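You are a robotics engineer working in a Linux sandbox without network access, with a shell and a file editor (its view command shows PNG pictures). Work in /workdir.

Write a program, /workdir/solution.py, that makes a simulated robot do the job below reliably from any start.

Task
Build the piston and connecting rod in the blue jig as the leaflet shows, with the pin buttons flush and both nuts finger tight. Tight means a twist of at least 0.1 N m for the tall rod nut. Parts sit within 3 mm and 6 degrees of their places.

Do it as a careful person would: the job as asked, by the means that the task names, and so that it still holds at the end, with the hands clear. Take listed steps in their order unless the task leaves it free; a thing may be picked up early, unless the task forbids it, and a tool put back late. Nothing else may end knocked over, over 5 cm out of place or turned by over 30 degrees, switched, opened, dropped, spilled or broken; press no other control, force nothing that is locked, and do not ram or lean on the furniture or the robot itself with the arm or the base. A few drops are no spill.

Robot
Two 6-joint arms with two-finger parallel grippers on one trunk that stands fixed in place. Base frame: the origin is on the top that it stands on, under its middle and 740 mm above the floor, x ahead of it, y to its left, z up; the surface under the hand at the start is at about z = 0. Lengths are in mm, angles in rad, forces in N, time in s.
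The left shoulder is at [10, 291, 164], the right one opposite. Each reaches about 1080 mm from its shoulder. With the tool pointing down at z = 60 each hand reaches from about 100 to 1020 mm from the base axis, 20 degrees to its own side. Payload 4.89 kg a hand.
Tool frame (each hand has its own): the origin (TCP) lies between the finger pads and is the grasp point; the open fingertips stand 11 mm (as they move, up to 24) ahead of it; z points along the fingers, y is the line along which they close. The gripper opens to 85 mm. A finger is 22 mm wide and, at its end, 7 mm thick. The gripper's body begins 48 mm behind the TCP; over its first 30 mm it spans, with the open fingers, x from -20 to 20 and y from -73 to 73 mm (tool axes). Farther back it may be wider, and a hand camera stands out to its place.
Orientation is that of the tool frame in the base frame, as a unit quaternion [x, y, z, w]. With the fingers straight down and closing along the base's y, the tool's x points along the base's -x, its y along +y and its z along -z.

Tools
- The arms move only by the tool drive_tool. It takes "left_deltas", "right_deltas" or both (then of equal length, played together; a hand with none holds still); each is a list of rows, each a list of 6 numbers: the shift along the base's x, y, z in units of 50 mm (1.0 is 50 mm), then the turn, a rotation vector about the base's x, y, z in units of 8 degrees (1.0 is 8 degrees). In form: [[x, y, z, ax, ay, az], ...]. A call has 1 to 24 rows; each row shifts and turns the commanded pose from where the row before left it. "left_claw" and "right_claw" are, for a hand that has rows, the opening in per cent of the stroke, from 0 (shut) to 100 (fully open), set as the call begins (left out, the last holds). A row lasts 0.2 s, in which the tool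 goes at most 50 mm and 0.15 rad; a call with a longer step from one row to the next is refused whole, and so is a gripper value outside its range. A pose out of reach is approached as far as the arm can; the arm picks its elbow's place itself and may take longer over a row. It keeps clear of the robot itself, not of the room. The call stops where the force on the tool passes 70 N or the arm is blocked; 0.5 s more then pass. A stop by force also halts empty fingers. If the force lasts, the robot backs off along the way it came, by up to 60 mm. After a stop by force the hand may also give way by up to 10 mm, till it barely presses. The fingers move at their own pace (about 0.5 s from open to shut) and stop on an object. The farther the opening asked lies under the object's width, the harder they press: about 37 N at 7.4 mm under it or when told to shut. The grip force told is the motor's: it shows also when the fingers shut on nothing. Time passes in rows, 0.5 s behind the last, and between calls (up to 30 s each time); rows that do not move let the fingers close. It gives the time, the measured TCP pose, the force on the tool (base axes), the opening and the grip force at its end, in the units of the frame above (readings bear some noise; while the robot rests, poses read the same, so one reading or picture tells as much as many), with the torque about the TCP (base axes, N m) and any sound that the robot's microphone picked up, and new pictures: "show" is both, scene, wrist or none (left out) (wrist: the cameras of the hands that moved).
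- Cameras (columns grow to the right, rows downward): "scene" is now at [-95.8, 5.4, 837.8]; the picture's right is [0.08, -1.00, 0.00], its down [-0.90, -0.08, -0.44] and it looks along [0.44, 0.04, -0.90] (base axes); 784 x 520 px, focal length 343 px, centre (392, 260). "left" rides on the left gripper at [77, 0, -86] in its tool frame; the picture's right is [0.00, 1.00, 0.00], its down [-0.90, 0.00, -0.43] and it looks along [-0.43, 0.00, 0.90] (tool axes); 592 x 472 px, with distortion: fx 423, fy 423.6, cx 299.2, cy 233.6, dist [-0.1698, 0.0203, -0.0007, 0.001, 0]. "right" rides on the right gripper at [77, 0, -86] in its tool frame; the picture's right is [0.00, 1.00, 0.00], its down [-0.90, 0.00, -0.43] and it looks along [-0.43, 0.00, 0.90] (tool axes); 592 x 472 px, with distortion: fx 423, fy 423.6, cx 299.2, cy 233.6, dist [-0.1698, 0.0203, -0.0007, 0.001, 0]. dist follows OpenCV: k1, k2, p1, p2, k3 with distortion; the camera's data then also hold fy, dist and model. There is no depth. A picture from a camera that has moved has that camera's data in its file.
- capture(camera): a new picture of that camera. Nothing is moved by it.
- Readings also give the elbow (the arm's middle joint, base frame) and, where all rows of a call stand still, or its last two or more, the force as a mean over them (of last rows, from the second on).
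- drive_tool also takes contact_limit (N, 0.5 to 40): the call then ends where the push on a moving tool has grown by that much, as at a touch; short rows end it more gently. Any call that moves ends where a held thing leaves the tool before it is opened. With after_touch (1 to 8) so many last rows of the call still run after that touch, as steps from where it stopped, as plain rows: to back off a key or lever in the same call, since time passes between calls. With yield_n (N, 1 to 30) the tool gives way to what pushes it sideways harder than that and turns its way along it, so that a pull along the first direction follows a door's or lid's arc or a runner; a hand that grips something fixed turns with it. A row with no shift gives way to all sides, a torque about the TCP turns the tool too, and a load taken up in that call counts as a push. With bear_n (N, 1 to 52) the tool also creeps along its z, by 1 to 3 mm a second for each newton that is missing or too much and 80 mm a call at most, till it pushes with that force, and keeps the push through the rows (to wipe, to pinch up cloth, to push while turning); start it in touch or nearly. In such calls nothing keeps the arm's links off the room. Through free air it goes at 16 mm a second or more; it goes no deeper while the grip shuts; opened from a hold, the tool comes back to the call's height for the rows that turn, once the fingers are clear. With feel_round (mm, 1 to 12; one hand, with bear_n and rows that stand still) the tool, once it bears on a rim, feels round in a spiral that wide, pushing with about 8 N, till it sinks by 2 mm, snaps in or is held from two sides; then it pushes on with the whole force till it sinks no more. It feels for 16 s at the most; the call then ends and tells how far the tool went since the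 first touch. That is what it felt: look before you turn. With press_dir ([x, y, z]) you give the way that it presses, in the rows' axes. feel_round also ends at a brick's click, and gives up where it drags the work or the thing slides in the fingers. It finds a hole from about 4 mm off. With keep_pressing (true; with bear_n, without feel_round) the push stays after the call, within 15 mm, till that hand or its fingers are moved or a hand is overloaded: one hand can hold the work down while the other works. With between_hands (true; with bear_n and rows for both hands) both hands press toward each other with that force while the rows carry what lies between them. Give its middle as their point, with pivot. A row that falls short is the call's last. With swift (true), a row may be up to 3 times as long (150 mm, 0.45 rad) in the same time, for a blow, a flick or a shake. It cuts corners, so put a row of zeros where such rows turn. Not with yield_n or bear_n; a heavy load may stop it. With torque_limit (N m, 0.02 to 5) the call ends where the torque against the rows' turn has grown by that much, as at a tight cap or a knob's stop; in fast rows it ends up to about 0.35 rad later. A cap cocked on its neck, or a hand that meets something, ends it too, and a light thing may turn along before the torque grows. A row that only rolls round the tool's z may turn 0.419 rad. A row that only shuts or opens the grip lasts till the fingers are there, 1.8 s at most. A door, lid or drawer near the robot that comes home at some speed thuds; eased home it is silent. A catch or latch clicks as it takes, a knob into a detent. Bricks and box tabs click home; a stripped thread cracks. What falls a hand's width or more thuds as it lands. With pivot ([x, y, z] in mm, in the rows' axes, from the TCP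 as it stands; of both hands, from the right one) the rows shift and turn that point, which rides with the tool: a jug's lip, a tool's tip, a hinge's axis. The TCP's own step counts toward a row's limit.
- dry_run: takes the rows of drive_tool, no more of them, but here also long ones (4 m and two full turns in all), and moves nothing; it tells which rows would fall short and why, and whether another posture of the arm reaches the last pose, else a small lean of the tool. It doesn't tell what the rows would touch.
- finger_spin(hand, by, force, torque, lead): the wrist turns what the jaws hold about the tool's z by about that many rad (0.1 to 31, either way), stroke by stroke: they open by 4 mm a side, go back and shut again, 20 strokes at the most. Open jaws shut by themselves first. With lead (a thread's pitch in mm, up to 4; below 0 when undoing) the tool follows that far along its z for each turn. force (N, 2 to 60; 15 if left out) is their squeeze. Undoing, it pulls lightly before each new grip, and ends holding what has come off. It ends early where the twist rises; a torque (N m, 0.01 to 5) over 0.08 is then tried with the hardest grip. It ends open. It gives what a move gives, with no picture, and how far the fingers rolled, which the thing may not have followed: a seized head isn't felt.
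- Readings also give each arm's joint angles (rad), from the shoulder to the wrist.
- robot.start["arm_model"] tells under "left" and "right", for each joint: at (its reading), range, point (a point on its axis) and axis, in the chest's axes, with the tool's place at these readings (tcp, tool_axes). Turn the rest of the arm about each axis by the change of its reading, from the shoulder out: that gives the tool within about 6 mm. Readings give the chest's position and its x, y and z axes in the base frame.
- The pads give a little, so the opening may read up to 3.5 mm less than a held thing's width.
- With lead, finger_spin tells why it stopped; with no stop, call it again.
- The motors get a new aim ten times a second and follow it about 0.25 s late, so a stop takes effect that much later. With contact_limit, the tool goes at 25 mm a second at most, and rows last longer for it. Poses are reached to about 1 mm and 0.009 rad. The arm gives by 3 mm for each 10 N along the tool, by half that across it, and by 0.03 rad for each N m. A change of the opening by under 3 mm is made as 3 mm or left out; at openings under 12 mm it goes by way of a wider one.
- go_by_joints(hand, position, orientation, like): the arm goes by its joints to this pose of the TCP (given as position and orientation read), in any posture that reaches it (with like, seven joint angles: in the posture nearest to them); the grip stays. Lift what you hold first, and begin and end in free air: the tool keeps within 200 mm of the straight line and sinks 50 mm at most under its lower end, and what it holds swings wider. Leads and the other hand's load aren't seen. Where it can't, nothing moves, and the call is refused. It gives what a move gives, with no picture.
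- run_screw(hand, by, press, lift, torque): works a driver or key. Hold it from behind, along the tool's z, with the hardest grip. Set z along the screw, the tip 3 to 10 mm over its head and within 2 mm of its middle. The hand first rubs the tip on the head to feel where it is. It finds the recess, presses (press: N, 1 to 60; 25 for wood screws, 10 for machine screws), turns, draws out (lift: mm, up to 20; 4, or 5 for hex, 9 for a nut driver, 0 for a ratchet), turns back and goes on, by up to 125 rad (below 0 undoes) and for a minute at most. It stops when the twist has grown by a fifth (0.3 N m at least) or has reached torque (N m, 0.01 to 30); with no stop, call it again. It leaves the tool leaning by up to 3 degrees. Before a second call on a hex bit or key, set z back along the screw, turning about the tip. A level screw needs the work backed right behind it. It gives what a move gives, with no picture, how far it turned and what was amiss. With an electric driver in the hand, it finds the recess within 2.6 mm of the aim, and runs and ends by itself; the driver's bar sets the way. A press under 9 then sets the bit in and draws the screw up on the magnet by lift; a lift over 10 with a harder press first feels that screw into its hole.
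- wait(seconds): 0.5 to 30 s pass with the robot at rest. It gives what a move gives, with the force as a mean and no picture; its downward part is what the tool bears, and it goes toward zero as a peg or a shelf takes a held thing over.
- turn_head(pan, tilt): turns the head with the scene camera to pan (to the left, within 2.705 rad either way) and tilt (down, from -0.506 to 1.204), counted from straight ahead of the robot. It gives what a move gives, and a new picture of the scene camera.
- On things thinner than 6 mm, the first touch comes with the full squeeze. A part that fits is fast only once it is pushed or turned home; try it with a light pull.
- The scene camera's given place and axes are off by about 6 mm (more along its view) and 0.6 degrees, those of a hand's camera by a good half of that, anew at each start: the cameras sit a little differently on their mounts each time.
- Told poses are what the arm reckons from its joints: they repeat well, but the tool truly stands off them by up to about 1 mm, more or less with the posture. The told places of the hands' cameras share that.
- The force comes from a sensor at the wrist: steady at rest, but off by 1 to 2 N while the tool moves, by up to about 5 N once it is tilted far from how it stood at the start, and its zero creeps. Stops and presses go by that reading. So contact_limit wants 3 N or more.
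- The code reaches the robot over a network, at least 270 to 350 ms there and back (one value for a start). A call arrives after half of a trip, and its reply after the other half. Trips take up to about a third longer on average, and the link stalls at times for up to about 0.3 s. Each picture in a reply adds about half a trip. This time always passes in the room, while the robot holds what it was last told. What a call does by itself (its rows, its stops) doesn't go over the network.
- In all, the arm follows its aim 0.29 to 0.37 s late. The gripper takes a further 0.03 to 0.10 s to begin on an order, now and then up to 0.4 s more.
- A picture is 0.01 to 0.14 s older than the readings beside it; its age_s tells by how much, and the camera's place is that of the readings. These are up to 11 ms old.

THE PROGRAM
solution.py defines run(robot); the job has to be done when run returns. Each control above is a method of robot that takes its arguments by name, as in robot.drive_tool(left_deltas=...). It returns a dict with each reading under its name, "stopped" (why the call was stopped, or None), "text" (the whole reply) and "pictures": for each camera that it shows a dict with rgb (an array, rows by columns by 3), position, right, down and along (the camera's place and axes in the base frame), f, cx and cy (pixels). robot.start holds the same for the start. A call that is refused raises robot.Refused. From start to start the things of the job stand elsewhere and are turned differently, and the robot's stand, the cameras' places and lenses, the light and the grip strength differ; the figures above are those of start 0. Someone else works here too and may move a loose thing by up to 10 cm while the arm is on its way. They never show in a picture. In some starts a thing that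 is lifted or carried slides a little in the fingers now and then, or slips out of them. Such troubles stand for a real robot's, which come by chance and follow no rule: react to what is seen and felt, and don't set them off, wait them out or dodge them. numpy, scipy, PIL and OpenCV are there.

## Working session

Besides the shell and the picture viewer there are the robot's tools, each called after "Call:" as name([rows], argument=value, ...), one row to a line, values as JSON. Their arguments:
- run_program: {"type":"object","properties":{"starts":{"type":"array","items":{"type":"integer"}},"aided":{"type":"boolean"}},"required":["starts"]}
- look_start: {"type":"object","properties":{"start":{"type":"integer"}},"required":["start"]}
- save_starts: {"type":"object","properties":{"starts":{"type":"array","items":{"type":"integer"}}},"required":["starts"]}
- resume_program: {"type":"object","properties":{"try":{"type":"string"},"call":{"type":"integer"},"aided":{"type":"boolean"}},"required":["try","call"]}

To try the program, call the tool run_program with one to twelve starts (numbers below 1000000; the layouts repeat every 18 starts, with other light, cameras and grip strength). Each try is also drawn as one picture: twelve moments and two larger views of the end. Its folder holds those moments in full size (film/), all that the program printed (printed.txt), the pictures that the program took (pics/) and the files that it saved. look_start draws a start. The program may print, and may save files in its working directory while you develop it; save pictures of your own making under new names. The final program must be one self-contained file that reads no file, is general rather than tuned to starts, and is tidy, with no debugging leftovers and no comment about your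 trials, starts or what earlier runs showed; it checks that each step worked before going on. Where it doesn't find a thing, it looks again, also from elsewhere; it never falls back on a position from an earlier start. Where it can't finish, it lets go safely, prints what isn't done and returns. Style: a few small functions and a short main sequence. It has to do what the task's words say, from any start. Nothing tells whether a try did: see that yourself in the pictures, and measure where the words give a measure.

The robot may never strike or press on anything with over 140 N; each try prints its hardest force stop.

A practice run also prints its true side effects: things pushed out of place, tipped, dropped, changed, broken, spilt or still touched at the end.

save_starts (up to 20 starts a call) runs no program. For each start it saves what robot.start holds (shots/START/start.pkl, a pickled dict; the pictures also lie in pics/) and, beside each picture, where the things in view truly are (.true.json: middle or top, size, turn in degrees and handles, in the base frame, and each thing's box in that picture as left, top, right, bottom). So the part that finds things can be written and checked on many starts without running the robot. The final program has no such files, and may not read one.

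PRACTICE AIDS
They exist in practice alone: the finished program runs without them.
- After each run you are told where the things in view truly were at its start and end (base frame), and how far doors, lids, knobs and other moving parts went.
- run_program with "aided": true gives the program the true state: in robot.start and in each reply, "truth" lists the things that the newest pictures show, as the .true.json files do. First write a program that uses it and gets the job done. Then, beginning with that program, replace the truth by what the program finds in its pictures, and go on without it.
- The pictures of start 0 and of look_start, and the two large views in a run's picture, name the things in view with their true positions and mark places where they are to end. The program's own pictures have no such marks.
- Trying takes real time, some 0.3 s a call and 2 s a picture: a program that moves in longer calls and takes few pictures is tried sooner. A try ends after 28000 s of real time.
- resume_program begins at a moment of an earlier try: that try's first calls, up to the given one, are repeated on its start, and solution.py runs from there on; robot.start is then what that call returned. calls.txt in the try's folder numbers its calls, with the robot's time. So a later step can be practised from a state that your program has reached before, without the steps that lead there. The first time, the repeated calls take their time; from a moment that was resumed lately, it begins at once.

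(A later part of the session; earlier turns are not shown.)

```bash
cd /workdir; cat src/90_main.py src/60_plan.py src/55_seats.py src/50_find.py
```

```text
# ---------------------------------------------------------------- the job

def persist(cell, step, *parts):
    """Repeats a step until it tells that it is done."""
    trouble = "it would not come right"
    for _ in range(16):
        try:
            if step(cell, *parts):
                return
        except (Setback, cell.robot.Refused) as setback:
            trouble = setback
            note("SETBACK", setback)  # dev
            recover(cell)
    raise Unfinished(trouble)


def clear_hands(cell):
    """Sets down what is still held and parks both arms."""
    empty_hands(cell)
    for arm in sorted(cell.arms, key=lambda arm: -arm.aim[2, 3]):
        park(cell, arm)
    return True


def run(robot):
    cell = Cell(robot)
    steps = [("finding the things", survey), ("piston", install, "piston"), ("rod", install, "rod"),
             ("pin", fit_pin), ("pin buttons", fit_buttons),
             *((part, install, part) for part in ("lower shell", "gauge", "upper shell", "cap")),
             ("first nut", fit_nut, "first nut"), ("pressing the shaken buttons back", fit_buttons),
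             ("second nut", fit_nut, "second nut"), ("pressing the buttons flush", fit_buttons)]
    steps = resumed(cell, steps)  # dev
    try:
        while steps:
            checkpoint(cell, steps)  # dev
            persist(cell, *steps[0][1:])
            steps.pop(0)
    except Unfinished as reason:
        print(f"Stopped, as {reason}. Not done: {', '.join(step[0] for step in steps)}.")
        note("UNFINISHED", reason)  # dev
    try:
        persist(cell, clear_hands)
    except Unfinished:
        print("The hands could not be taken clear.")


# ---------------------------------------------------------------- choosing grasps

# A grasp is the tool's pose in a part's frame, with the part's width there and the opening to come with.
Grasp = namedtuple("Grasp", "pose width opening cost")

HOVER, SPARE, OVERHANG, MOST_TILT, SEATING_TILT = 40, 8, 22, 56, 33


def pinch(point, yaw, width, depths, offsets=(0,), cost=0, lean=0, first=0):
    """Yields the grasps all round a closing line, which runs along y unless it is turned by `yaw` or `lean`.

    The tips go past the point by one of the depths (the deeper, the more sliding the grasp outlasts),
    and the pads are set off to the side by one of the offsets."""
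    line = frame(point) @ turn("z", yaw) @ turn("x", lean) @ DOWN
    for swing, depth, offset, flip in product(np.arange(first, 360, 15), depths, offsets, HALF_TURNS):
        pose = line @ turn("y", swing) @ shift(offset, 0, depth - tip_reach(width)) @ flip
        for spare, extra in ((14, 0), (7, 10)):
            yield Grasp(pose, width, min(width + spare, WIDE_OPEN), cost + extra + abs(offset) + 3 * (depths[0] - depth))


PINCHES = {
    "piston": [((0, 0, z), yaw, 56, (16, 8), (0,), abs(yaw) / 2) for z in (38, 12) for yaw in (0, -20, 20, -55, 55, 90)],
    "rod": [((0, 0, 12), 90, 64.8, (9,)), ((0, 0, -10), 90, 74, (3,), (0, -8, 8), 90),
            *(((0, 0, z), 90, 28.5 + z / 6, (3,), (0, -5, 5), 40, 0, 7.5) for z in (-44, -52))],
    "pin": [((0, -14.5, 0), 90, 14, (9,), (-7, 7)), ((0, -13, 0), 90, 14, (4,), (-7, 7), 20)],
    "button": [*(((0, 0.9, 0), 90, 14, (4,), (-8.5, 8.5), 0, 0, first) for first in (0, 7.5)),
               ((0, 1.5, 0), 90, 14, (2,), (-8.5, 8.5), 25), ((0, 13.5, 0), 90, 7.7, (2,), (-7, 0, 7), 60),
               ((0, 8.5, 0), 0, 18, (3,), (-6, 0, 6), 70, -8)],
    "shell": [((x, 0, z), 0, 25.2, (9, 2.2), (0, -7, 7), abs(x)) for x, z in arc(20, 210, 330, 5)]
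    + [((0, 0, -3), 90, 46.6, (8, 3), (0, -6, 6), 60)],
    "gauge": [((0, 0, 0), 0, 26, (5,)), ((0, -6, 0), 90, 33.4, (4,), (0, -7, 7), 30)],
    "cap": [((0, 0, 10), 90, 73.4, (7, 3), (0, -8, 8)), ((0, 0, 14), 90, 73.4, (3,), (-4, 4), 20),
            ((0, 0, 29), 0, 20, (4,), (0,), 10), ((0, 0, 31), 0, 20, (4,), (0, -7, 7), 18),
            ((0, 0, 25.1), 0, 19.3, (6,), (0,), 20, 90)],
    "nut": [((0, 0, 11.5), 0, 13, (7.5, 4), (0, -7, 7)), ((0, 0, 10), 90, 15, (3,), (0, -4, 4, -7, 7), 50),
            ((0, 0, 10), 90, 15, (0,), (0, -7, 7), 140),
            *(((0, 0, 11.5), yaw, 14.4, (4, 1), (-7, 7), 80) for yaw in (-15, 15)),
            *(((0, 0, 10), yaw, 14, (0,), (-3, 3), 190, lean) for yaw in (-12, 12) for lean in (-2, 2))],
}


@cache
def grasps_of(kind):
    grasps = (grasp._replace(pose=same @ grasp.pose)
              for way in PINCHES[kind] for grasp in pinch(*way) for same in SYMMETRIES[kind])
    return list({(np.round(grasp.pose * 20).astype(int).tobytes(), grasp.opening): grasp for grasp in grasps}.values())


def variants(name, goals):
    """The goals in all turns in which the part looks the same."""
    return [goal._replace(pose=goal.pose @ same) for goal in goals for same in SYMMETRIES[kind_of(name)]]


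def tilts(parts, grasps, most):
    """The tool's tilt for each pose of a part and each grasp; infinite if too much, or if a tip meets the table."""
    x, y, z, height = np.einsum("mi,nij->jmn", np.array(parts)[:, 2], [grasp.pose for grasp in grasps])
    width = np.array([grasp.width for grasp in grasps])
    lowest = height + z * tip_reach(width) - 11 * abs(x) - (width / 2 + 7.5) * abs(y)
    angles = np.degrees(np.arccos(np.clip(-z, -1, 1)))
    return np.where((angles < most) & (lowest > -1), angles, np.inf)


def goal_costs(name, part, goals, grasps, slack=0):
    """For each goal and each grasp, the cost of taking a part there, leaving aside what is in the way.

    A hand that seats a button must not overhang it by much, as the other hand needs its half of the jig."""
    most = [[slack + (SEATING_TILT if goal.guides and name != "rod" else MOST_TILT)] for goal in goals]
    costs = tilts([goal.pose for goal in goals], grasps, most)
    if goals[0].guides and kind_of(name) == "button":
        costs[:, [apply(grasp.pose, CAMERA_ENDS)[:, 1].max() > OVERHANG + 4 * slack for grasp in grasps]] = np.inf
    return costs + [[goal.cost + 0.05 * apart(part, goal.pose)[1]] for goal in goals]


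def retreat(tool):
    """The poses by which a hand leaves a part, or comes to it."""
    return [tool, tool @ shift(z=-15), tool @ shift(z=-HOVER), shift(z=60) @ tool @ shift(z=-HOVER)]


def taking_cost(room, cleared, tool, grasp, least):
    """The cost of a tight fit on the way down to a part, and with the jaws shut on it."""
    cost = room.crowding(retreat(tool), grasp.opening, least)
    return cost + cleared.crowding([tool], grasp.width, least) if cost < np.inf else cost


def putting_cost(room, goal, grip, width, least=0.3):
    """The cost of a tight fit at a goal, and of a camera that looks against the way in."""
    tool = goal.pose @ grip
    way_in = [frame(share * goal.way) @ tool for share in (0, 1, 0.5, 0.2)]
    cost = room.crowding(way_in, width, least) + 30 * max(-tool[:2, 0] @ unit(goal.way)[:2], 0)
    return cost + room.crowding(retreat(tool), min(width + SPARE, WIDE_OPEN), least) if cost < np.inf else cost


def best_goals(room, goals, costs, grasp, least=0.3):
    """Yields the goals that a grasp serves, each with its whole cost, the best first."""
    options = [(costs[index], goals[index]) for index in np.argsort(costs)[:40]]
    return cheapest(options, lambda goal: putting_cost(room, goal, grasp.pose, grasp.width, least))


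def plans(cell, name, goals, arms, least=0.3):
    """Yields arm, grasp and goal by which a part can be taken to a goal: the best first, and no two alike."""
    def surcharge(arm, grasp, costs):
        cost = taking_cost(*rooms[arm], part @ grasp.pose, grasp, least)
        if cost < np.inf:
            cost += next(best_goals(rooms[arm][1], goals, costs, grasp), [np.inf])[0] - costs.min()
        return cost

    part, goals, grasps = cell.things[name], variants(name, goals), grasps_of(kind_of(name))
    taking = [(tilt + grasp.cost, grasp) for tilt, grasp in zip(tilts([part], grasps, MOST_TILT)[0], grasps) if tilt < np.inf]
    putting = goal_costs(name, part, goals, [grasp for _, grasp in taking]).T if taking else []
    options = ((cost + costs.min() + effort(arm, part[:3, 3]), arm, grasp, costs)
               for (cost, grasp), costs in zip(taking, putting) for arm in arms)
    rooms, offered = {arm: (cell.room(arm), cell.room(arm, without=[name])) for arm in arms}, set()
    for _, arm, grasp, costs in cheapest(options, surcharge):
        for _, goal in islice(best_goals(rooms[arm][1], goals, costs, grasp), 2):
            likeness = arm, np.round(np.array([part, goal.pose]) @ grasp.pose * (3, 3, 3, 0.02)).astype(int).tobytes()
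            if likeness not in offered:
                offered.add(likeness)
                yield arm, grasp, goal


def placings(cell, arm, goals):
    """Yields the goals that the held part can be taken to, the best first; none if it has swung round in the jaws."""
    goals, grasp = variants(arm.holds, goals), Grasp(arm.grip, arm.width, arm.width, 0)
    costs = goal_costs(arm.holds, arm.pose @ inv(arm.grip), goals, [grasp], slack=4)[:, 0]
    return (goal for _, goal in best_goals(cell.room(arm), goals, costs, grasp, -1) if abs(arm.width - arm.span) < 12)


# ---------------------------------------------------------------- taking anew

ROCKS = {"button": (0, 36), "nut": (0, -22, 22), "cap": (0, -15, 15), "shell": (0, -30, 30)}
REGRASP = 150


def releases_of(kind):
    """Yields the poses in which a part can be let go on the table, each with the rest that it then rocks into."""
    for attitude, _ in RESTS[kind]:
        rocks = [turn("x", angle) for angle in ROCKS.get(kind, (0,))]
        rocks += [turn("y", 90)] * (kind == "shell" and attitude is UPRIGHT)
        yield from ((resting(SHAPES[kind], rock @ attitude), resting(SHAPES[kind], attitude)) for rock in rocks)


def free_spots(cell, name):
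    """Yields free places on the table, each with a cost. That holds some chance, so that attempts differ."""
    taken = np.concatenate([skin_at(*thing) for thing in cell.things.items()])[:, :2]
    spots = np.mgrid[150:411:20, -330:331:20].reshape(2, -1).T
    free = cdist(spots, taken).min(1) - norm(np.ptp(shape_of(name).triangles, axis=(0, 1))) / 2
    costs = 2000 / np.clip(free, 0.1, 70) + 0.1 * norm(spots - (330, 0), axis=1) + cell.chance.uniform(0, 15, len(spots))
    while costs.min() < 250:
        spot = spots[costs.argmin()]
        yield shift(*spot), costs.min()
        costs[norm(spots - spot, axis=1) < 90] = np.inf


def seating_costs(cell, name, arm):
    """For each grasp, the cost of seating a part that this arm holds by it."""
    grasps, goals, room = grasps_of(kind_of(name)), variants(name, [goal_of(cell, name)]), cell.room(arm, without=[name])
    costs = goal_costs(name, goals[0].pose, goals, grasps).T + (0 if arm in seating_arms(cell, name) else np.inf)
    return np.array([next(best_goals(room, goals, *pair), [np.inf])[0] for pair in zip(costs, grasps)])


def prospects(cell, name, releases, rests):
    """For each rest, the best ways on from there to the seat, by way of more rests if need be: cost, arm, grasp."""
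    grasps, again = grasps_of(kind_of(name)), np.inf
    taking = tilts(rests, grasps, MOST_TILT) + [grasp.cost for grasp in grasps]
    putting = np.min([tilts(np.array(releases) @ same, grasps, MOST_TILT) for same in SYMMETRIES[kind_of(name)]], 0)
    seating = np.array([seating_costs(cell, name, arm) for arm in cell.arms])
    for _ in range(2):
        again = (putting + REGRASP + (taking + np.minimum(seating.min(0), again)).min(1, keepdims=True)).min(0)
    return [sorted(((costs[index], arm, grasps[index]) for arm, costs in zip(cell.arms, row + np.minimum(seating, again))
                    for index in np.argsort(costs)[:6]), key=lambda way: way[0]) for row in taking]


def spare_goals(cell, name):
    """Places to set a part down at in order to take it anew, each with the cost of going on from there."""
    def onward(rest, ways):
        return min(5 * REGRASP, next((cost for cost, arm, grasp in ways if rooms[arm].crowding(
            retreat(rest @ grasp.pose)[::3], grasp.opening) < np.inf), np.inf))

    rooms = {arm: cell.room(arm, without=[name]) for arm in cell.arms}
    releases, rests = zip(*releases_of(kind_of(name)))
    goals, ways = [], list(zip(releases, rests, prospects(cell, name, releases, rests)))
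    for (spot, cost), yaw in product(islice(free_spots(cell, name), 6), range(0, 360, 30)):
        place = spot @ turn("z", yaw)
        goals += [Goal(place @ release, 25 * UP, [], cost + onward(place @ rest, onwards) + apart(release, rest)[1] / 2)
                  for release, rest, onwards in ways]
    if name == "rod" and "rack" in cell.things:
        goals.append(Goal(cell.things["rack"] @ KEPT[name][1], 115 * UP, ["rack"], 60))
    return goals


# ---------------------------------------------------------------- where the parts go

# A goal is a pose for a part, the way from there to where it sets out, the things to take sight on, and a cost.
Goal = namedtuple("Goal", "pose way guides cost")

HALF_TURNS = [UPRIGHT, turn("z", 180)]
ROLLS = [turn("y", angle) for angle in np.arange(0, 360, 22.5)]
ROUND_ABOUT = {"pin": 1, "button": 1, "gauge": 1, "nut": 2}
SYMMETRIES = {"piston": HALF_TURNS, "rod": HALF_TURNS, "shell": HALF_TURNS, "cap": HALF_TURNS, "button": ROLLS,
              "pin": [a @ b for a in HALF_TURNS for b in ROLLS], "gauge": [a @ b for a in HALF_TURNS for b in ROLLS],
              "nut": [turn("z", angle) for angle in range(0, 360, 60)]}
UP, OUT, FAR_SIDE = np.array([0.0, 0, 1]), np.array([0.0, -1, 0]), turn("z", 180)
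NUT_DROP, THREAD_PITCH = 5.9, 1.25

# Where each part is let go, in the jig's frame, and the way from there to where it sets out.
SEATS = {
    "piston": (shift(z=JIG_FLOOR), 122 * UP),
    "rod": (shift(z=SPLIT_LEVEL), 107 * UP),
    "pin": (shift(0, -21, PIN_LEVEL + 0.8), 42 * OUT),
    "first button": (shift(0, -32.5, PIN_LEVEL + 0.8), 26 * OUT),
    "second button": (FAR_SIDE @ shift(0, -32.5, PIN_LEVEL + 0.8), -26 * OUT),
    "lower shell": (shift(z=SPLIT_LEVEL), 70 * UP),
    "gauge": (shift(z=SPLIT_LEVEL), 62 * UP),
    "upper shell": (shift(z=SPLIT_LEVEL) @ turn("y", 180), 46 * UP),
    "cap": (shift(z=SPLIT_LEVEL), 46 * UP),
    "first nut": (shift(STUD_X, 0, SPLIT_LEVEL + STUD_TOP - NUT_DROP) @ turn("z", 30), 19 * UP),
    "second nut": (shift(-STUD_X, 0, SPLIT_LEVEL + STUD_TOP - NUT_DROP) @ turn("z", 30), 19 * UP),
}
BUTTONS, IN_THE_BORE = {-1: "first button", 1: "second button"}, ("pin", "first button", "second button")
# How much farther along that way a part sits than where it is let go, at the least and at the most.
FARTHER = {"pin": (0, 26), "button": (6, 7), "nut": (0, 8)}


def goal_of(cell, name):
    jig, (seat, way) = cell.things["jig"], SEATS[name]
    guides = ["piston"] if name in IN_THE_BORE else ["jig"] + cell.built
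    return Goal(jig @ seat, jig[:3, :3] @ way, guides, 0)


def arm_beside(cell, side):
    """The arm on the jig's near side (-1), where the pin board is, or on its far side (1)."""
    return cell.arms[int(cell.things["jig"][1, 1] * side < 0)]


def seating_arms(cell, name):
    return [arm_beside(cell, side) for side in BUTTONS if BUTTONS[side] == name] or cell.arms


def sits_at(name, pose, goal):
    kind, way, limits = kind_of(name), unit(goal.way), (4, 12) if name in IN_THE_BORE else (2.5, 5)
    seat = frame(way * -np.clip((goal.pose - pose)[:3, 3] @ way, *FARTHER.get(kind, (0, 0)))) @ goal.pose
    for same in SYMMETRIES[kind]:
        step = step_between(np.eye(4), inv(seat @ same) @ pose)
        if kind in ROUND_ABOUT:
            step[3 + ROUND_ABOUT[kind]] = 0
        if norm(step[:3]) < limits[0] and norm(step[3:]) < limits[1]:
            return True
    return False


# ---------------------------------------------------------------- getting to know the bench

INNER_STOPS, OUTER_STOPS = (np.array([(390, y, 0), (110, y, 0), (110, -y, 0), (390, -y, 0)], float) for y in (110, 330))
CERTAIN, SURE, LIKELY = 0.55, 0.4, 0.22


def around(place, span):
    return np.clip(place[:2] + np.array([[-span], [span]]), *BENCH)


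def tour(cell, stops, arms=None):
    return [view for stop in stops for view in look_at(cell, stop, 430, arms=arms)]


def searches(cell, name):
    """Where to look for a thing next, and which part of the bench to search then: near its last place, then all."""
    if name in cell.last_seen:
        place = np.r_[np.clip(cell.last_seen[name][:2, 3], *BENCH), 0]
        yield [place], around(place, 140)
        yield [place + step for step in ((90, 90, 0), (-90, 90, 0), (-90, -90, 0), (90, -90, 0))], around(place, 260)
    yield np.r_[OUTER_STOPS[:2], INNER_STOPS, OUTER_STOPS[2:]], BENCH
    yield [np.array([x, y, 0.0]) for x, y in ((560, -330), (250, -220), (-120, -150), (-120, 150), (250, 220), (560, 330))], BENCH


def look_closely(cell, name, pose, views, haunts):
    """Locates a thing anew about a pose, in close views, which it adds to the others."""
    shape = cell.shape(name)
    place, distance = apply(pose, middle(shape)), 200 + np.ptp(shape.triangles, axis=(0, 1)).max()
    close = [view for yaw in (-60, 60) for view in look_at(cell, place, distance, yaw, 20)]
    views += close
    haunts = [haunt for haunt in haunts if apart(haunt, pose)[0] < 25]
    pose, quality = locate(name, shape, close, cell.solid(), around(place, 20), haunts)
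    note("closely", name, pose, quality)  # dev
    if name in FIXTURES:
        return pose, quality
    doubt = 0
    if quality < CERTAIN and len(close) > 1:
        other, merit = tumbled(shape, apply(pose, middle(shape)) if quality > LIKELY else place, close, cell.solid())
        note("tumbled", other, merit)  # dev
        pose, doubt = (other, 0.08) if merit > quality + 0.12 else (pose, 0)
    right_colour = kind_of(name) != "button" or any(shows_brass(view, pose) for view in close)
    note("evidence", evidence(shape, pose, close, cell.solid()), right_colour)  # dev
    return pose, right_colour * evidence(shape, pose, close, cell.solid()) - doubt


def find(cell, name, views, haunts=()):
    """Finds a thing in the views or in new ones, which it adds to them. Unless it is certain, it looks closely."""
    shape = cell.shape(name)
    for stops, corners in chain([((), BENCH)] if views else [], searches(cell, name)):
        views += tour(cell, stops)
        refuted = []
        for _ in range(3):
            pose, quality = locate(name, shape, views, cell.solid(), corners, haunts, refuted)
            note("locate", name, pose, quality)  # dev
            if quality < LIKELY:
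                break
            if quality < CERTAIN or len(stops):
                refuted.append(apply(pose, middle(shape)))
                pose, quality = look_closely(cell, name, pose, views, haunts)
            if quality > SURE:
                return cell.place(name, pose)
    raise Unfinished(f"the {name} was not found")


def set_up(cell, arm, views):
    """Finds how an arm's camera sits and how the arm errs, so that it sees the jig at its place on z = 0."""
    jig, new = cell.things["jig"], []
    for yaw, slant in ((-80, 30), (0, 10), (80, 30), (-150 * SIDES[arm.side], 20)):
        new += look_at(cell, jig[:3, 3] + (0, 0, 60), 360, yaw, slant, [arm])
    mount, seen = calibrate(new, jig) if len(new) > 1 else (None, None)
    if mount is None or abs(seen[2, 3]) > 3 or fit(SHAPES["jig"], seen, new, [0.01] * 6, reaches=(2,))[1] < SURE:
        raise Setback(f"the {arm.side} camera does not agree with the jig")
    if views:
        cell.place("jig", shift(z=-seen[2, 3]) @ seen)
    arm.mount, arm.bias = mount, frame(cell.things["jig"][:3, 3] - seen[:3, 3])
    arm.aim = arm.bias @ arm.aim
    note("set up", arm.side, seen, arm.bias[:3, 3])  # dev
    for view in views + new:
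        view.pose, view.field = arm.bias @ view.told @ mount, None
    return views + new


def find_jig(cell, arm):
    """Finds the jig roughly, with one arm. Gives the views."""
    views = []
    for stops in (INNER_STOPS, INNER_STOPS * (1, 0, 1) + (60, 0, 0)):
        views += tour(cell, stops * (1, SIDES[arm.side], 1), [arm])
        pose, quality = locate("jig", SHAPES["jig"], views, cell.solid(["leaflet"]))
        note("jig", pose, quality)  # dev
        if quality > LIKELY:
            cell.place("jig", pose)
            return views
    raise Unfinished("the jig was not found")


def leave_wall(cell):
    """Draws back a hand that stands beyond the leaflet, where the wall is."""
    limit = cell.things["leaflet"][0, 3] - 30
    for arm in cell.arms:
        high = raised(arm.aim, 350)
        if 0 < limit < high[0, 3]:
            arm.move([high, shift(limit - high[0, 3]) @ high])


def survey(cell):
    """Finds all things. The arm that is turned farther inward begins, as the rack may stand by a shoulder."""
    first, second = sorted(cell.arms, key=lambda arm: posture_of(arm.side, arm.aim)[0])
    for arm in cell.arms:
        arm.aim, arm.bias, arm.mount = inv(arm.bias) @ arm.aim, np.eye(4), np.eye(4)
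    cell.things.clear()
    cell.place("leaflet", locate_leaflet(View(cell.robot.start["pictures"]["scene"])))
    leave_wall(cell)
    park(cell, second)
    views = set_up(cell, first, find_jig(cell, first))
    second.busy = True
    find(cell, "rack", views)
    second.busy = False
    views += set_up(cell, second, [])
    views += tour(cell, OUTER_STOPS * (1, SIDES[second.side], 1))
    cell.place("leaflet", fit_resting(SHAPES["leaflet"], cell.things["leaflet"], views, Shape(), False, 20)[0])
    for name in ("bearing board", "pin board", "piston", "cap", "first nut", "second nut"):
        find(cell, name, views)
    jig = cell.things["jig"]
    if (inv(jig) @ cell.things["pin board"])[1, 3] > 0:
        cell.place("jig", jig @ turn("z", 180))
    return True
```

```bash
cd /workdir; cat src/40_arms.py src/dev.py
```

```text
# ---------------------------------------------------------------- moving and looking

ROW_UNITS = np.array([50, 50, 50, 8, 8, 8])
ASIDE, FAR_ASIDE, PARKING_HEIGHT = 20, 120, 600


class Arm:
    """One arm, with what it was last told, what it holds and how its camera sits."""

    def __init__(self, robot, side):
        self.robot, self.side, self.reading = robot, side, robot.start
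        self.bias, self.mount = np.eye(4), np.eye(4)
        self.aim, self.opening = self.pose, self.width
        self.holds = self.grip = self.span = self.exit = None
        self.came_from = self.aim
        self.busy = False

    @property
    def pose(self):
        axes = Rotation.from_quat(self.reading[self.side + "_orientation"]).as_matrix()
        return self.bias @ frame(self.reading[self.side + "_position"], axes)

    @property
    def width(self):
        return self.reading[self.side + "_width"]

    @property
    def parked(self):
        return posture_of(self.side, self.aim)[2] > PARKING_HEIGHT - 30

    @property
    def load(self):
        """The box about the held part, in the tool's frame."""
        if self.holds is None:
            return None
        points = skin_at(self.holds, inv(self.grip))[:, :3]
        return np.c_[points.min(0) - 2, points.max(0) + 2].ravel()

    def rows(self, poses):
        steps = [step_between(a, b) / ROW_UNITS for a, b in zip([self.aim] + poses, poses)]
        return {self.side + "_deltas": np.array(steps).tolist()}

    def drive(self, poses, opening=None, **limits):
        """Plays one row for each pose. Gives the reason if the robot stopped."""
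        self.opening = self.opening if opening is None else min(opening, WIDE_OPEN)
        claw = {self.side + "_claw": 100 * self.opening / WIDE_OPEN} if opening is not None else {}
        self.reading = self.robot.drive_tool(**self.rows(poses), **claw, **limits)
        miss = step_between(poses[-1], self.pose)
        lost = self.reading["stopped"] or norm(miss[:3]) > 3 or norm(miss[3:]) > 2
        self.aim = self.pose if lost else stepped(poses[-1], miss * (0 if limits else 0.5))
        watch(self, poses, limits)  # dev
        return self.reading["stopped"]

    def glide(self, poses, pace=45, **limits):
        """Moves through the poses on straight lines. Gives the reason if the robot stopped."""
        poses = [p for a, b in zip([self.aim] + poses, poses) for p in line(a, b, pace)]
        while poses:
            poses = line(self.aim, poses[0], 49) + poses[1:]
            if self.drive(poses[:24], **limits):
                return self.reading["stopped"]
            poses = poses[24:]
        return None

    def move(self, poses, pace=45, **limits):
        """Glides to the last pose, or raises a setback."""
        stopped = self.glide(poses, pace, **limits)
        if stopped or apart(self.pose, poses[-1])[0] > 5:
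            raise Setback(f"the {self.side} arm did not get there ({(stopped or 'it fell short')[:100]})")

    def settle(self, pose):
        for _ in range(3):
            if any(np.greater(apart(self.pose, pose), (0.6, 0.5))):
                self.move([pose], 10)

    def set_jaws(self, opening):
        self.drive([self.aim], opening)

    def back_off(self):
        """Leaves a tight place by the way that was noted on entering it."""
        if self.exit is not None:
            self.glide([frame(self.exit[:3, 3], self.aim[:3, :3])], 5, contact_limit=25)
        self.exit, self.busy = None, False

    def fault(self, poses):
        """Why the arm could not go through the poses, if so."""
        try:
            reply = self.robot.dry_run(**self.rows(poses))
        except self.robot.Refused as refusal:
            return str(refusal)
        return None if "every row is in reach" in reply else reply["text"]


class Cell:
    """The two arms and what is known of the things about them."""

    def __init__(self, robot):
        self.robot = robot
        self.arms = [Arm(robot, side) for side in SIDES]
        self.things, self.last_seen = {}, {}
        self.kept, self.built = list(KEPT), []
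        self.chance = np.random.default_rng(0)

    def parts_in(self, holder):
        return [name for name in self.kept if KEPT[name][0] == holder]

    def place(self, name, pose):
        self.things[name] = self.last_seen[name] = pose
        for part in self.parts_in(name):
            self.place(part, pose @ KEPT[part][1])

    def forget(self, name):
        self.kept = [part for part in self.kept if part != name]
        for thing in [name] + self.parts_in(name):
            self.things.pop(thing, None)

    def shape(self, name):
        """A thing's shape, with the parts that it keeps."""
        return sum((shape_of(part).at(KEPT[part][1]) for part in self.parts_in(name)), shape_of(name))

    def solid(self, names=None, without=()):
        """The known things, or some of them, as one shape."""
        names = self.things if names is None else names
        return sum((shape_of(name).at(self.things[name]) for name in names if name not in without), Shape())

    def other(self, arm):
        return self.arms[arm is self.arms[0]]

    def holder(self, name):
        return next((arm for arm in self.arms if arm.holds == name), None)

    def free_arms(self):
        return [arm for arm in self.arms if not arm.busy and arm.holds is None]

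    def parking(self, arm, swing):
        """Where a hand will be once it has been asked to swing aside."""
        now = posture_of(arm.side, arm.aim)[0]
        swing = min(swing, swing_limits(arm.side, arm.aim, self.things)[1] - 3)
        if arm.busy or arm.parked and now > swing - 3:
            return arm.aim
        return pose_of(arm.side, (max(swing, now), 330, PARKING_HEIGHT, 0, 0, 0))

    def room(self, arm, swing=FAR_ASIDE, without=()):
        """The room that an arm has once the other has swung aside; with no swing, the other stays."""
        other = self.other(arm)
        things = {name: pose for name, pose in self.things.items() if name not in without}
        return Room(arm.side, things, swing_limits(arm.side, arm.aim, things),
                    links(other.side, other.aim if swing is None else self.parking(other, swing)))

    def look(self, arm):
        reply = self.robot.capture(camera=arm.side)
        view = View(reply["pictures"][arm.side])
        view.opening, view.tool = arm.width, arm.bias @ view.told @ inv(CAMERA)
        view.pose = arm.bias @ view.told @ arm.mount
        bars = [MAST] + links(arm.side, arm.pose)[:3] + links(self.other(arm).side, self.other(arm).pose)
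        keep(view, arm, self, reply)  # dev
        fingers = finger_shape(arm.width).at(view.tool)
        view.blind = sum((bar(*link) for link in bars), SHAPES["stand"] + fingers).triangles
        return view


def cheapest(options, surcharge):
    """Yields options (cost, ...) by their cost plus a surcharge, of which it works out as few as it can."""
    waiting = []
    for index, (cost, *option) in enumerate(sorted(options, key=lambda option: option[0])):
        while waiting and waiting[0][0] <= cost:
            yield heapq.heappop(waiting)[2]
        cost += surcharge(*option) if cost < np.inf else 0
        if cost < np.inf:
            heapq.heappush(waiting, (cost, index, (cost, *option)))
    yield from (option for _, _, option in sorted(waiting))


def follow(arm, route, opening=None):
    """Goes up first, so that the corner is not cut and the jaws open in free air."""
    arm.came_from = route[0]
    if apart(arm.aim, route[0])[0] > 3:
        arm.move(route[:1])
    if opening is not None and opening != arm.opening:
        arm.set_jaws(opening)
    dropped(arm, route)  # dev
    arm.move(route[1:])


def park(cell, arm, swing=ASIDE):
    goal = cell.parking(arm, swing)
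    if goal is not arm.aim:
        room = cell.room(arm, None)
        route = room.route(arm.aim, goal, arm.width, arm.load)
        if route is None:
            arm.glide([shift(z=20) @ arm.aim], contact_limit=15)
            follow(arm, room.route(arm.aim, arm.came_from, arm.width, arm.load) or [arm.aim] * 2)
            raise Setback(f"the {arm.side} arm has no way out")
        follow(arm, route)


def travel(cell, arm, goal, opening=None, then=()):
    """Takes the hand to the goal, provided that it can go on to the poses in `then`. Tells whether it did."""
    width = arm.width if opening is None else opening
    for swing in (ASIDE, FAR_ASIDE):
        room = cell.room(arm, swing)
        route = room.route(arm.aim, goal, width, arm.load)
        if route is None or any(room.clearance(pose, width) == -99 for pose in then):
            continue
        park(cell, cell.other(arm), swing)
        trial = route[:1] + route[-2:0:-(len(route) // 5 + 1)][::-1] + [goal]
        for pose in then:
            leg = across_to(arm.side, trial[-1], pose)
            trial += leg[::-max(len(leg) // 4 + 1, 6)][::-1]
        fault = arm.fault(trial[:24])
        if fault is None:
            follow(arm, route, opening)
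            return True
        note("fault", arm.side, fault[:150])  # dev
        if "other arm" not in fault:
            break
    return False


def look_at(cell, target, distance, yaw=None, slant=0, arms=None):
    """A picture of the target, taken as nearly as can be with the hand at this yaw and the sight at this slant."""
    def camera_stops(arm):
        room, roll = cell.room(arm), posture_of(arm.side, arm.aim)[5]
        for turned, slanted, farther in product(range(0, 360, 30), {slant, 0, 20, 35}, (0, 100)):
            sight = frame(target) @ turn("z", turned) @ turn("y", -slanted) @ shift(z=distance + farther)
            pose = sight @ turn("y", 15) @ DOWN @ frame(-CAMERA[:3, 3])
            change = abs(posture_of(arm.side, pose)[5] - roll) / 8 if yaw is None else abs(wrap(turned - yaw))
            yield change + abs(slanted - slant) + farther / 2 + effort(arm, target), arm, room, pose, sight[:3, 3]

    def blocked(arm, room, pose, eye):
        sight = np.c_[np.linspace(0.9 * target + 0.1 * eye, eye, 12), np.zeros(12)]
        free = (room.clearance(pose, WIDE_OPEN) > 22
                and ball_gap(sight, np.r_[room.bounds, balls_along(links(arm.side, pose)[:3])]) > 10)
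        return 100 * hidden(eye, target[None] + (0, 0, 8), cover)[0] if free else np.inf

    cover = (cell.solid() + SHAPES["stand"]).triangles
    stops = (stop for arm in arms or cell.free_arms() for stop in camera_stops(arm))
    for _, arm, _, pose, _ in islice(cheapest(stops, blocked), 12):
        if travel(cell, arm, pose, WIDE_OPEN):
            return [cell.look(arm)]
    return []


def effort(arm, place):
    """The cost of using this arm at this place: for coming out of its parking, and for reaching across."""
    return 30 * arm.parked + 0.2 * max(-place[1] * SIDES[arm.side], 0)


import resource, pickle, os, sys, gc, ctypes, time, traceback
LOG = []
STATE = dict(t=0, calls=0, pics=0, cell=None, cap=2000)
def bore(r):
    cell = STATE["cell"]
    if cell is None or "rod" not in cell.built or "jig" not in cell.things:
        return ""
    J = inv(cell.things["jig"])
    near = [(t, apply(J, t["centre"])) for t in r.get("truth") or [] if t["name"] in ("new piston", "gudgeon pin", "pin button") and "centre" in t]
    return "BORE " + " ".join("%s %.1f" % (t["name"].split()[-1][:3], p[1]) for t, p in near if abs(p[1]) < 60 and abs(p[0]) < 30)
def fmt(a):
    if isinstance(a, np.ndarray) and a.shape == (4, 4):
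        return "[%.1f %.1f %.1f | %.1f %.1f %.1f]" % tuple(step_between(np.eye(4), a))
    if isinstance(a, (np.ndarray, list, tuple)) and len(a) and not isinstance(a[0], str):
        return "(" + " ".join("%.2f" % x if abs(x) < 1 else "%.1f" % x for x in np.ravel(a)) + ")"
    if isinstance(a, (float, np.floating)):
        return "%.2f" % a
    return str(a)[:300]
def note(*args):
    with open("log.txt", "a") as f:
        f.write("%6.1f " % STATE["t"] + " ".join(fmt(a) for a in args) + "\n")
def watch(arm, poses, limits):
    r = arm.reading; STATE["t"] = r["t"]
    with open("moves.txt", "a") as f:
        f.write("%6.1f %s n%d %s miss %s F %s w %.1f %s %s %s\n" % (r["t"], arm.side, len(poses), fmt(arm.pose), fmt(step_between(poses[-1], arm.pose)), fmt(r[arm.side + "_force"]), arm.width, limits or "", (r["stopped"] or "")[:60], bore(r)))
    if r["t"] > STATE["cap"]:
        note("TIME CAP"); raise RuntimeError("time cap")
    if r["stopped"] and not limits:
        note("STOP", arm.side, arm.pose, r["stopped"])
    extra = [k for k in r if "sound" in k or "heard" in k or "micro" in k]
    if extra:
        note("SOUND", [str(r[k]) for k in extra])
TRUE_NAME = dict(piston="new piston", rod="connecting rod", pin="gudgeon pin", button="pin button", shell="bearing shell", gauge="crankpin gauge", cap="rod cap", nut="tall rod nut")
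DISTURB = dict(size=0.0, done=set())
def disturbed(cell, end, way, goal):
    name = [a.holds for a in cell.arms if a.holds][0]
    seed = int(abs(cell.robot.start["left_position"][0] * 10))
    if not goal.guides or name in DISTURB["done"] or not DISTURB["size"] or seed % 3:
        return end
    DISTURB["done"].add(name)
    v = np.random.default_rng(seed + len(DISTURB["done"])).normal(size=3)
    v = unit(v - way * (v @ way)) * DISTURB["size"]
    note("disturbed", v)
    return frame(v) @ end
DROP = dict(names=["lower shell", "gauge", "upper shell", "cap", "first nut", "second nut"], count=1, todo=None)
def dropped(arm, route):
    rng = np.random.default_rng(int(abs(arm.robot.start["left_position"][0] * 10 + arm.robot.start["right_position"][1] * 1000)) + STATE["pics"] * (DROP["todo"] is not None))
    if DROP["todo"] is None:
        DROP["todo"] = list(rng.permutation(DROP["names"])[:DROP["count"]])
    if arm.holds in DROP["todo"] and len(route) > 4:
        DROP["todo"].remove(arm.holds)
        arm.move(route[1:2 + int(rng.uniform(0, 0.8) * (len(route) - 3))])
        arm.set_jaws(arm.width + 12); arm.set_jaws(0)
        note("DROPPED", arm.holds, arm.pose)
        raise Setback("dropped on purpose")
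def keep(view, arm, cell, reply):
    STATE["pics"] += 1
    truth, extra = reply.get("truth") or [], []
    if arm.holds:
        at = apply(view.tool @ inv(arm.grip), middle(shape_of(arm.holds)))
        same = [t for t in truth if t["name"] == TRUE_NAME[kind_of(arm.holds)] and "centre" in t]
        if same:
            t = min(same, key=lambda t: norm(t["centre"] - at))
            extra = ["TRUE-belief", t["centre"] - at, "tilt", t["tilt"], "yaw", t["yaw"]]
    elif "pin" in cell.built and 38 < arm.width < 42:
        J = inv(cell.things["jig"])
        extra = ["%s %.0f t%d" % (t["name"][-6:], apply(J, t["centre"])[1], t["tilt"]) for t in truth if t["name"] in ("new piston", "gudgeon pin", "pin button") and "centre" in t]
    if not arm.holds:
        extra += ["%s(%.0f %.0f %.0f t%d)" % (n[:1] + n.split()[-1], *t["centre"], t["tilt"]) for n in SEATS if n not in cell.things and n in cell.last_seen for t in truth
                  if t["name"] == TRUE_NAME[kind_of(n)] and "centre" in t and not any(kind_of(m) == kind_of(n) and norm(apply(p, middle(shape_of(m))) - t["centre"]) < 6 for m, p in cell.things.items() if m in SEATS)]
    note("pic", STATE["pics"], arm.side, *extra)
    os.makedirs("views", exist_ok=True)
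    meta = {k: v for k, v in view.__dict__.items() if k not in ("image", "field", "blind")}
    pickle.dump(dict(meta=meta, truth=truth, things=dict(cell.things), holds=arm.holds, grip=arm.grip, side=arm.side, kept=list(cell.kept), built=list(cell.built),
                     poses={a.side: a.pose for a in cell.arms}), open("views/%03d.pkl" % STATE["pics"], "wb"))
def checkpoint(cell, steps):
    STATE["cell"] = cell
    gc.collect(); ctypes.CDLL("libc.so.6").malloc_trim(0)
    state = dict(left=len(steps), t=STATE["t"], things=cell.things, last_seen=cell.last_seen, kept=cell.kept, built=cell.built,
                 arms=[{k: v for k, v in arm.__dict__.items() if k not in ("robot", "reading")} for arm in cell.arms])
    pickle.dump(state, open("state%02d.pkl" % len(steps), "wb"))
RESUME = None
def resumed(cell, steps):
    if RESUME is None:
        return steps
    state = pickle.loads(RESUME)
    cell.things, cell.last_seen, cell.kept, cell.built = state["things"], state["last_seen"], state["kept"], state["built"]
    reading = cell.robot.wait(seconds=0.5)
    for arm, saved in zip(cell.arms, state["arms"]):
        arm.__dict__.update(saved); arm.reading = reading
    return steps[-state["left"]:]
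```

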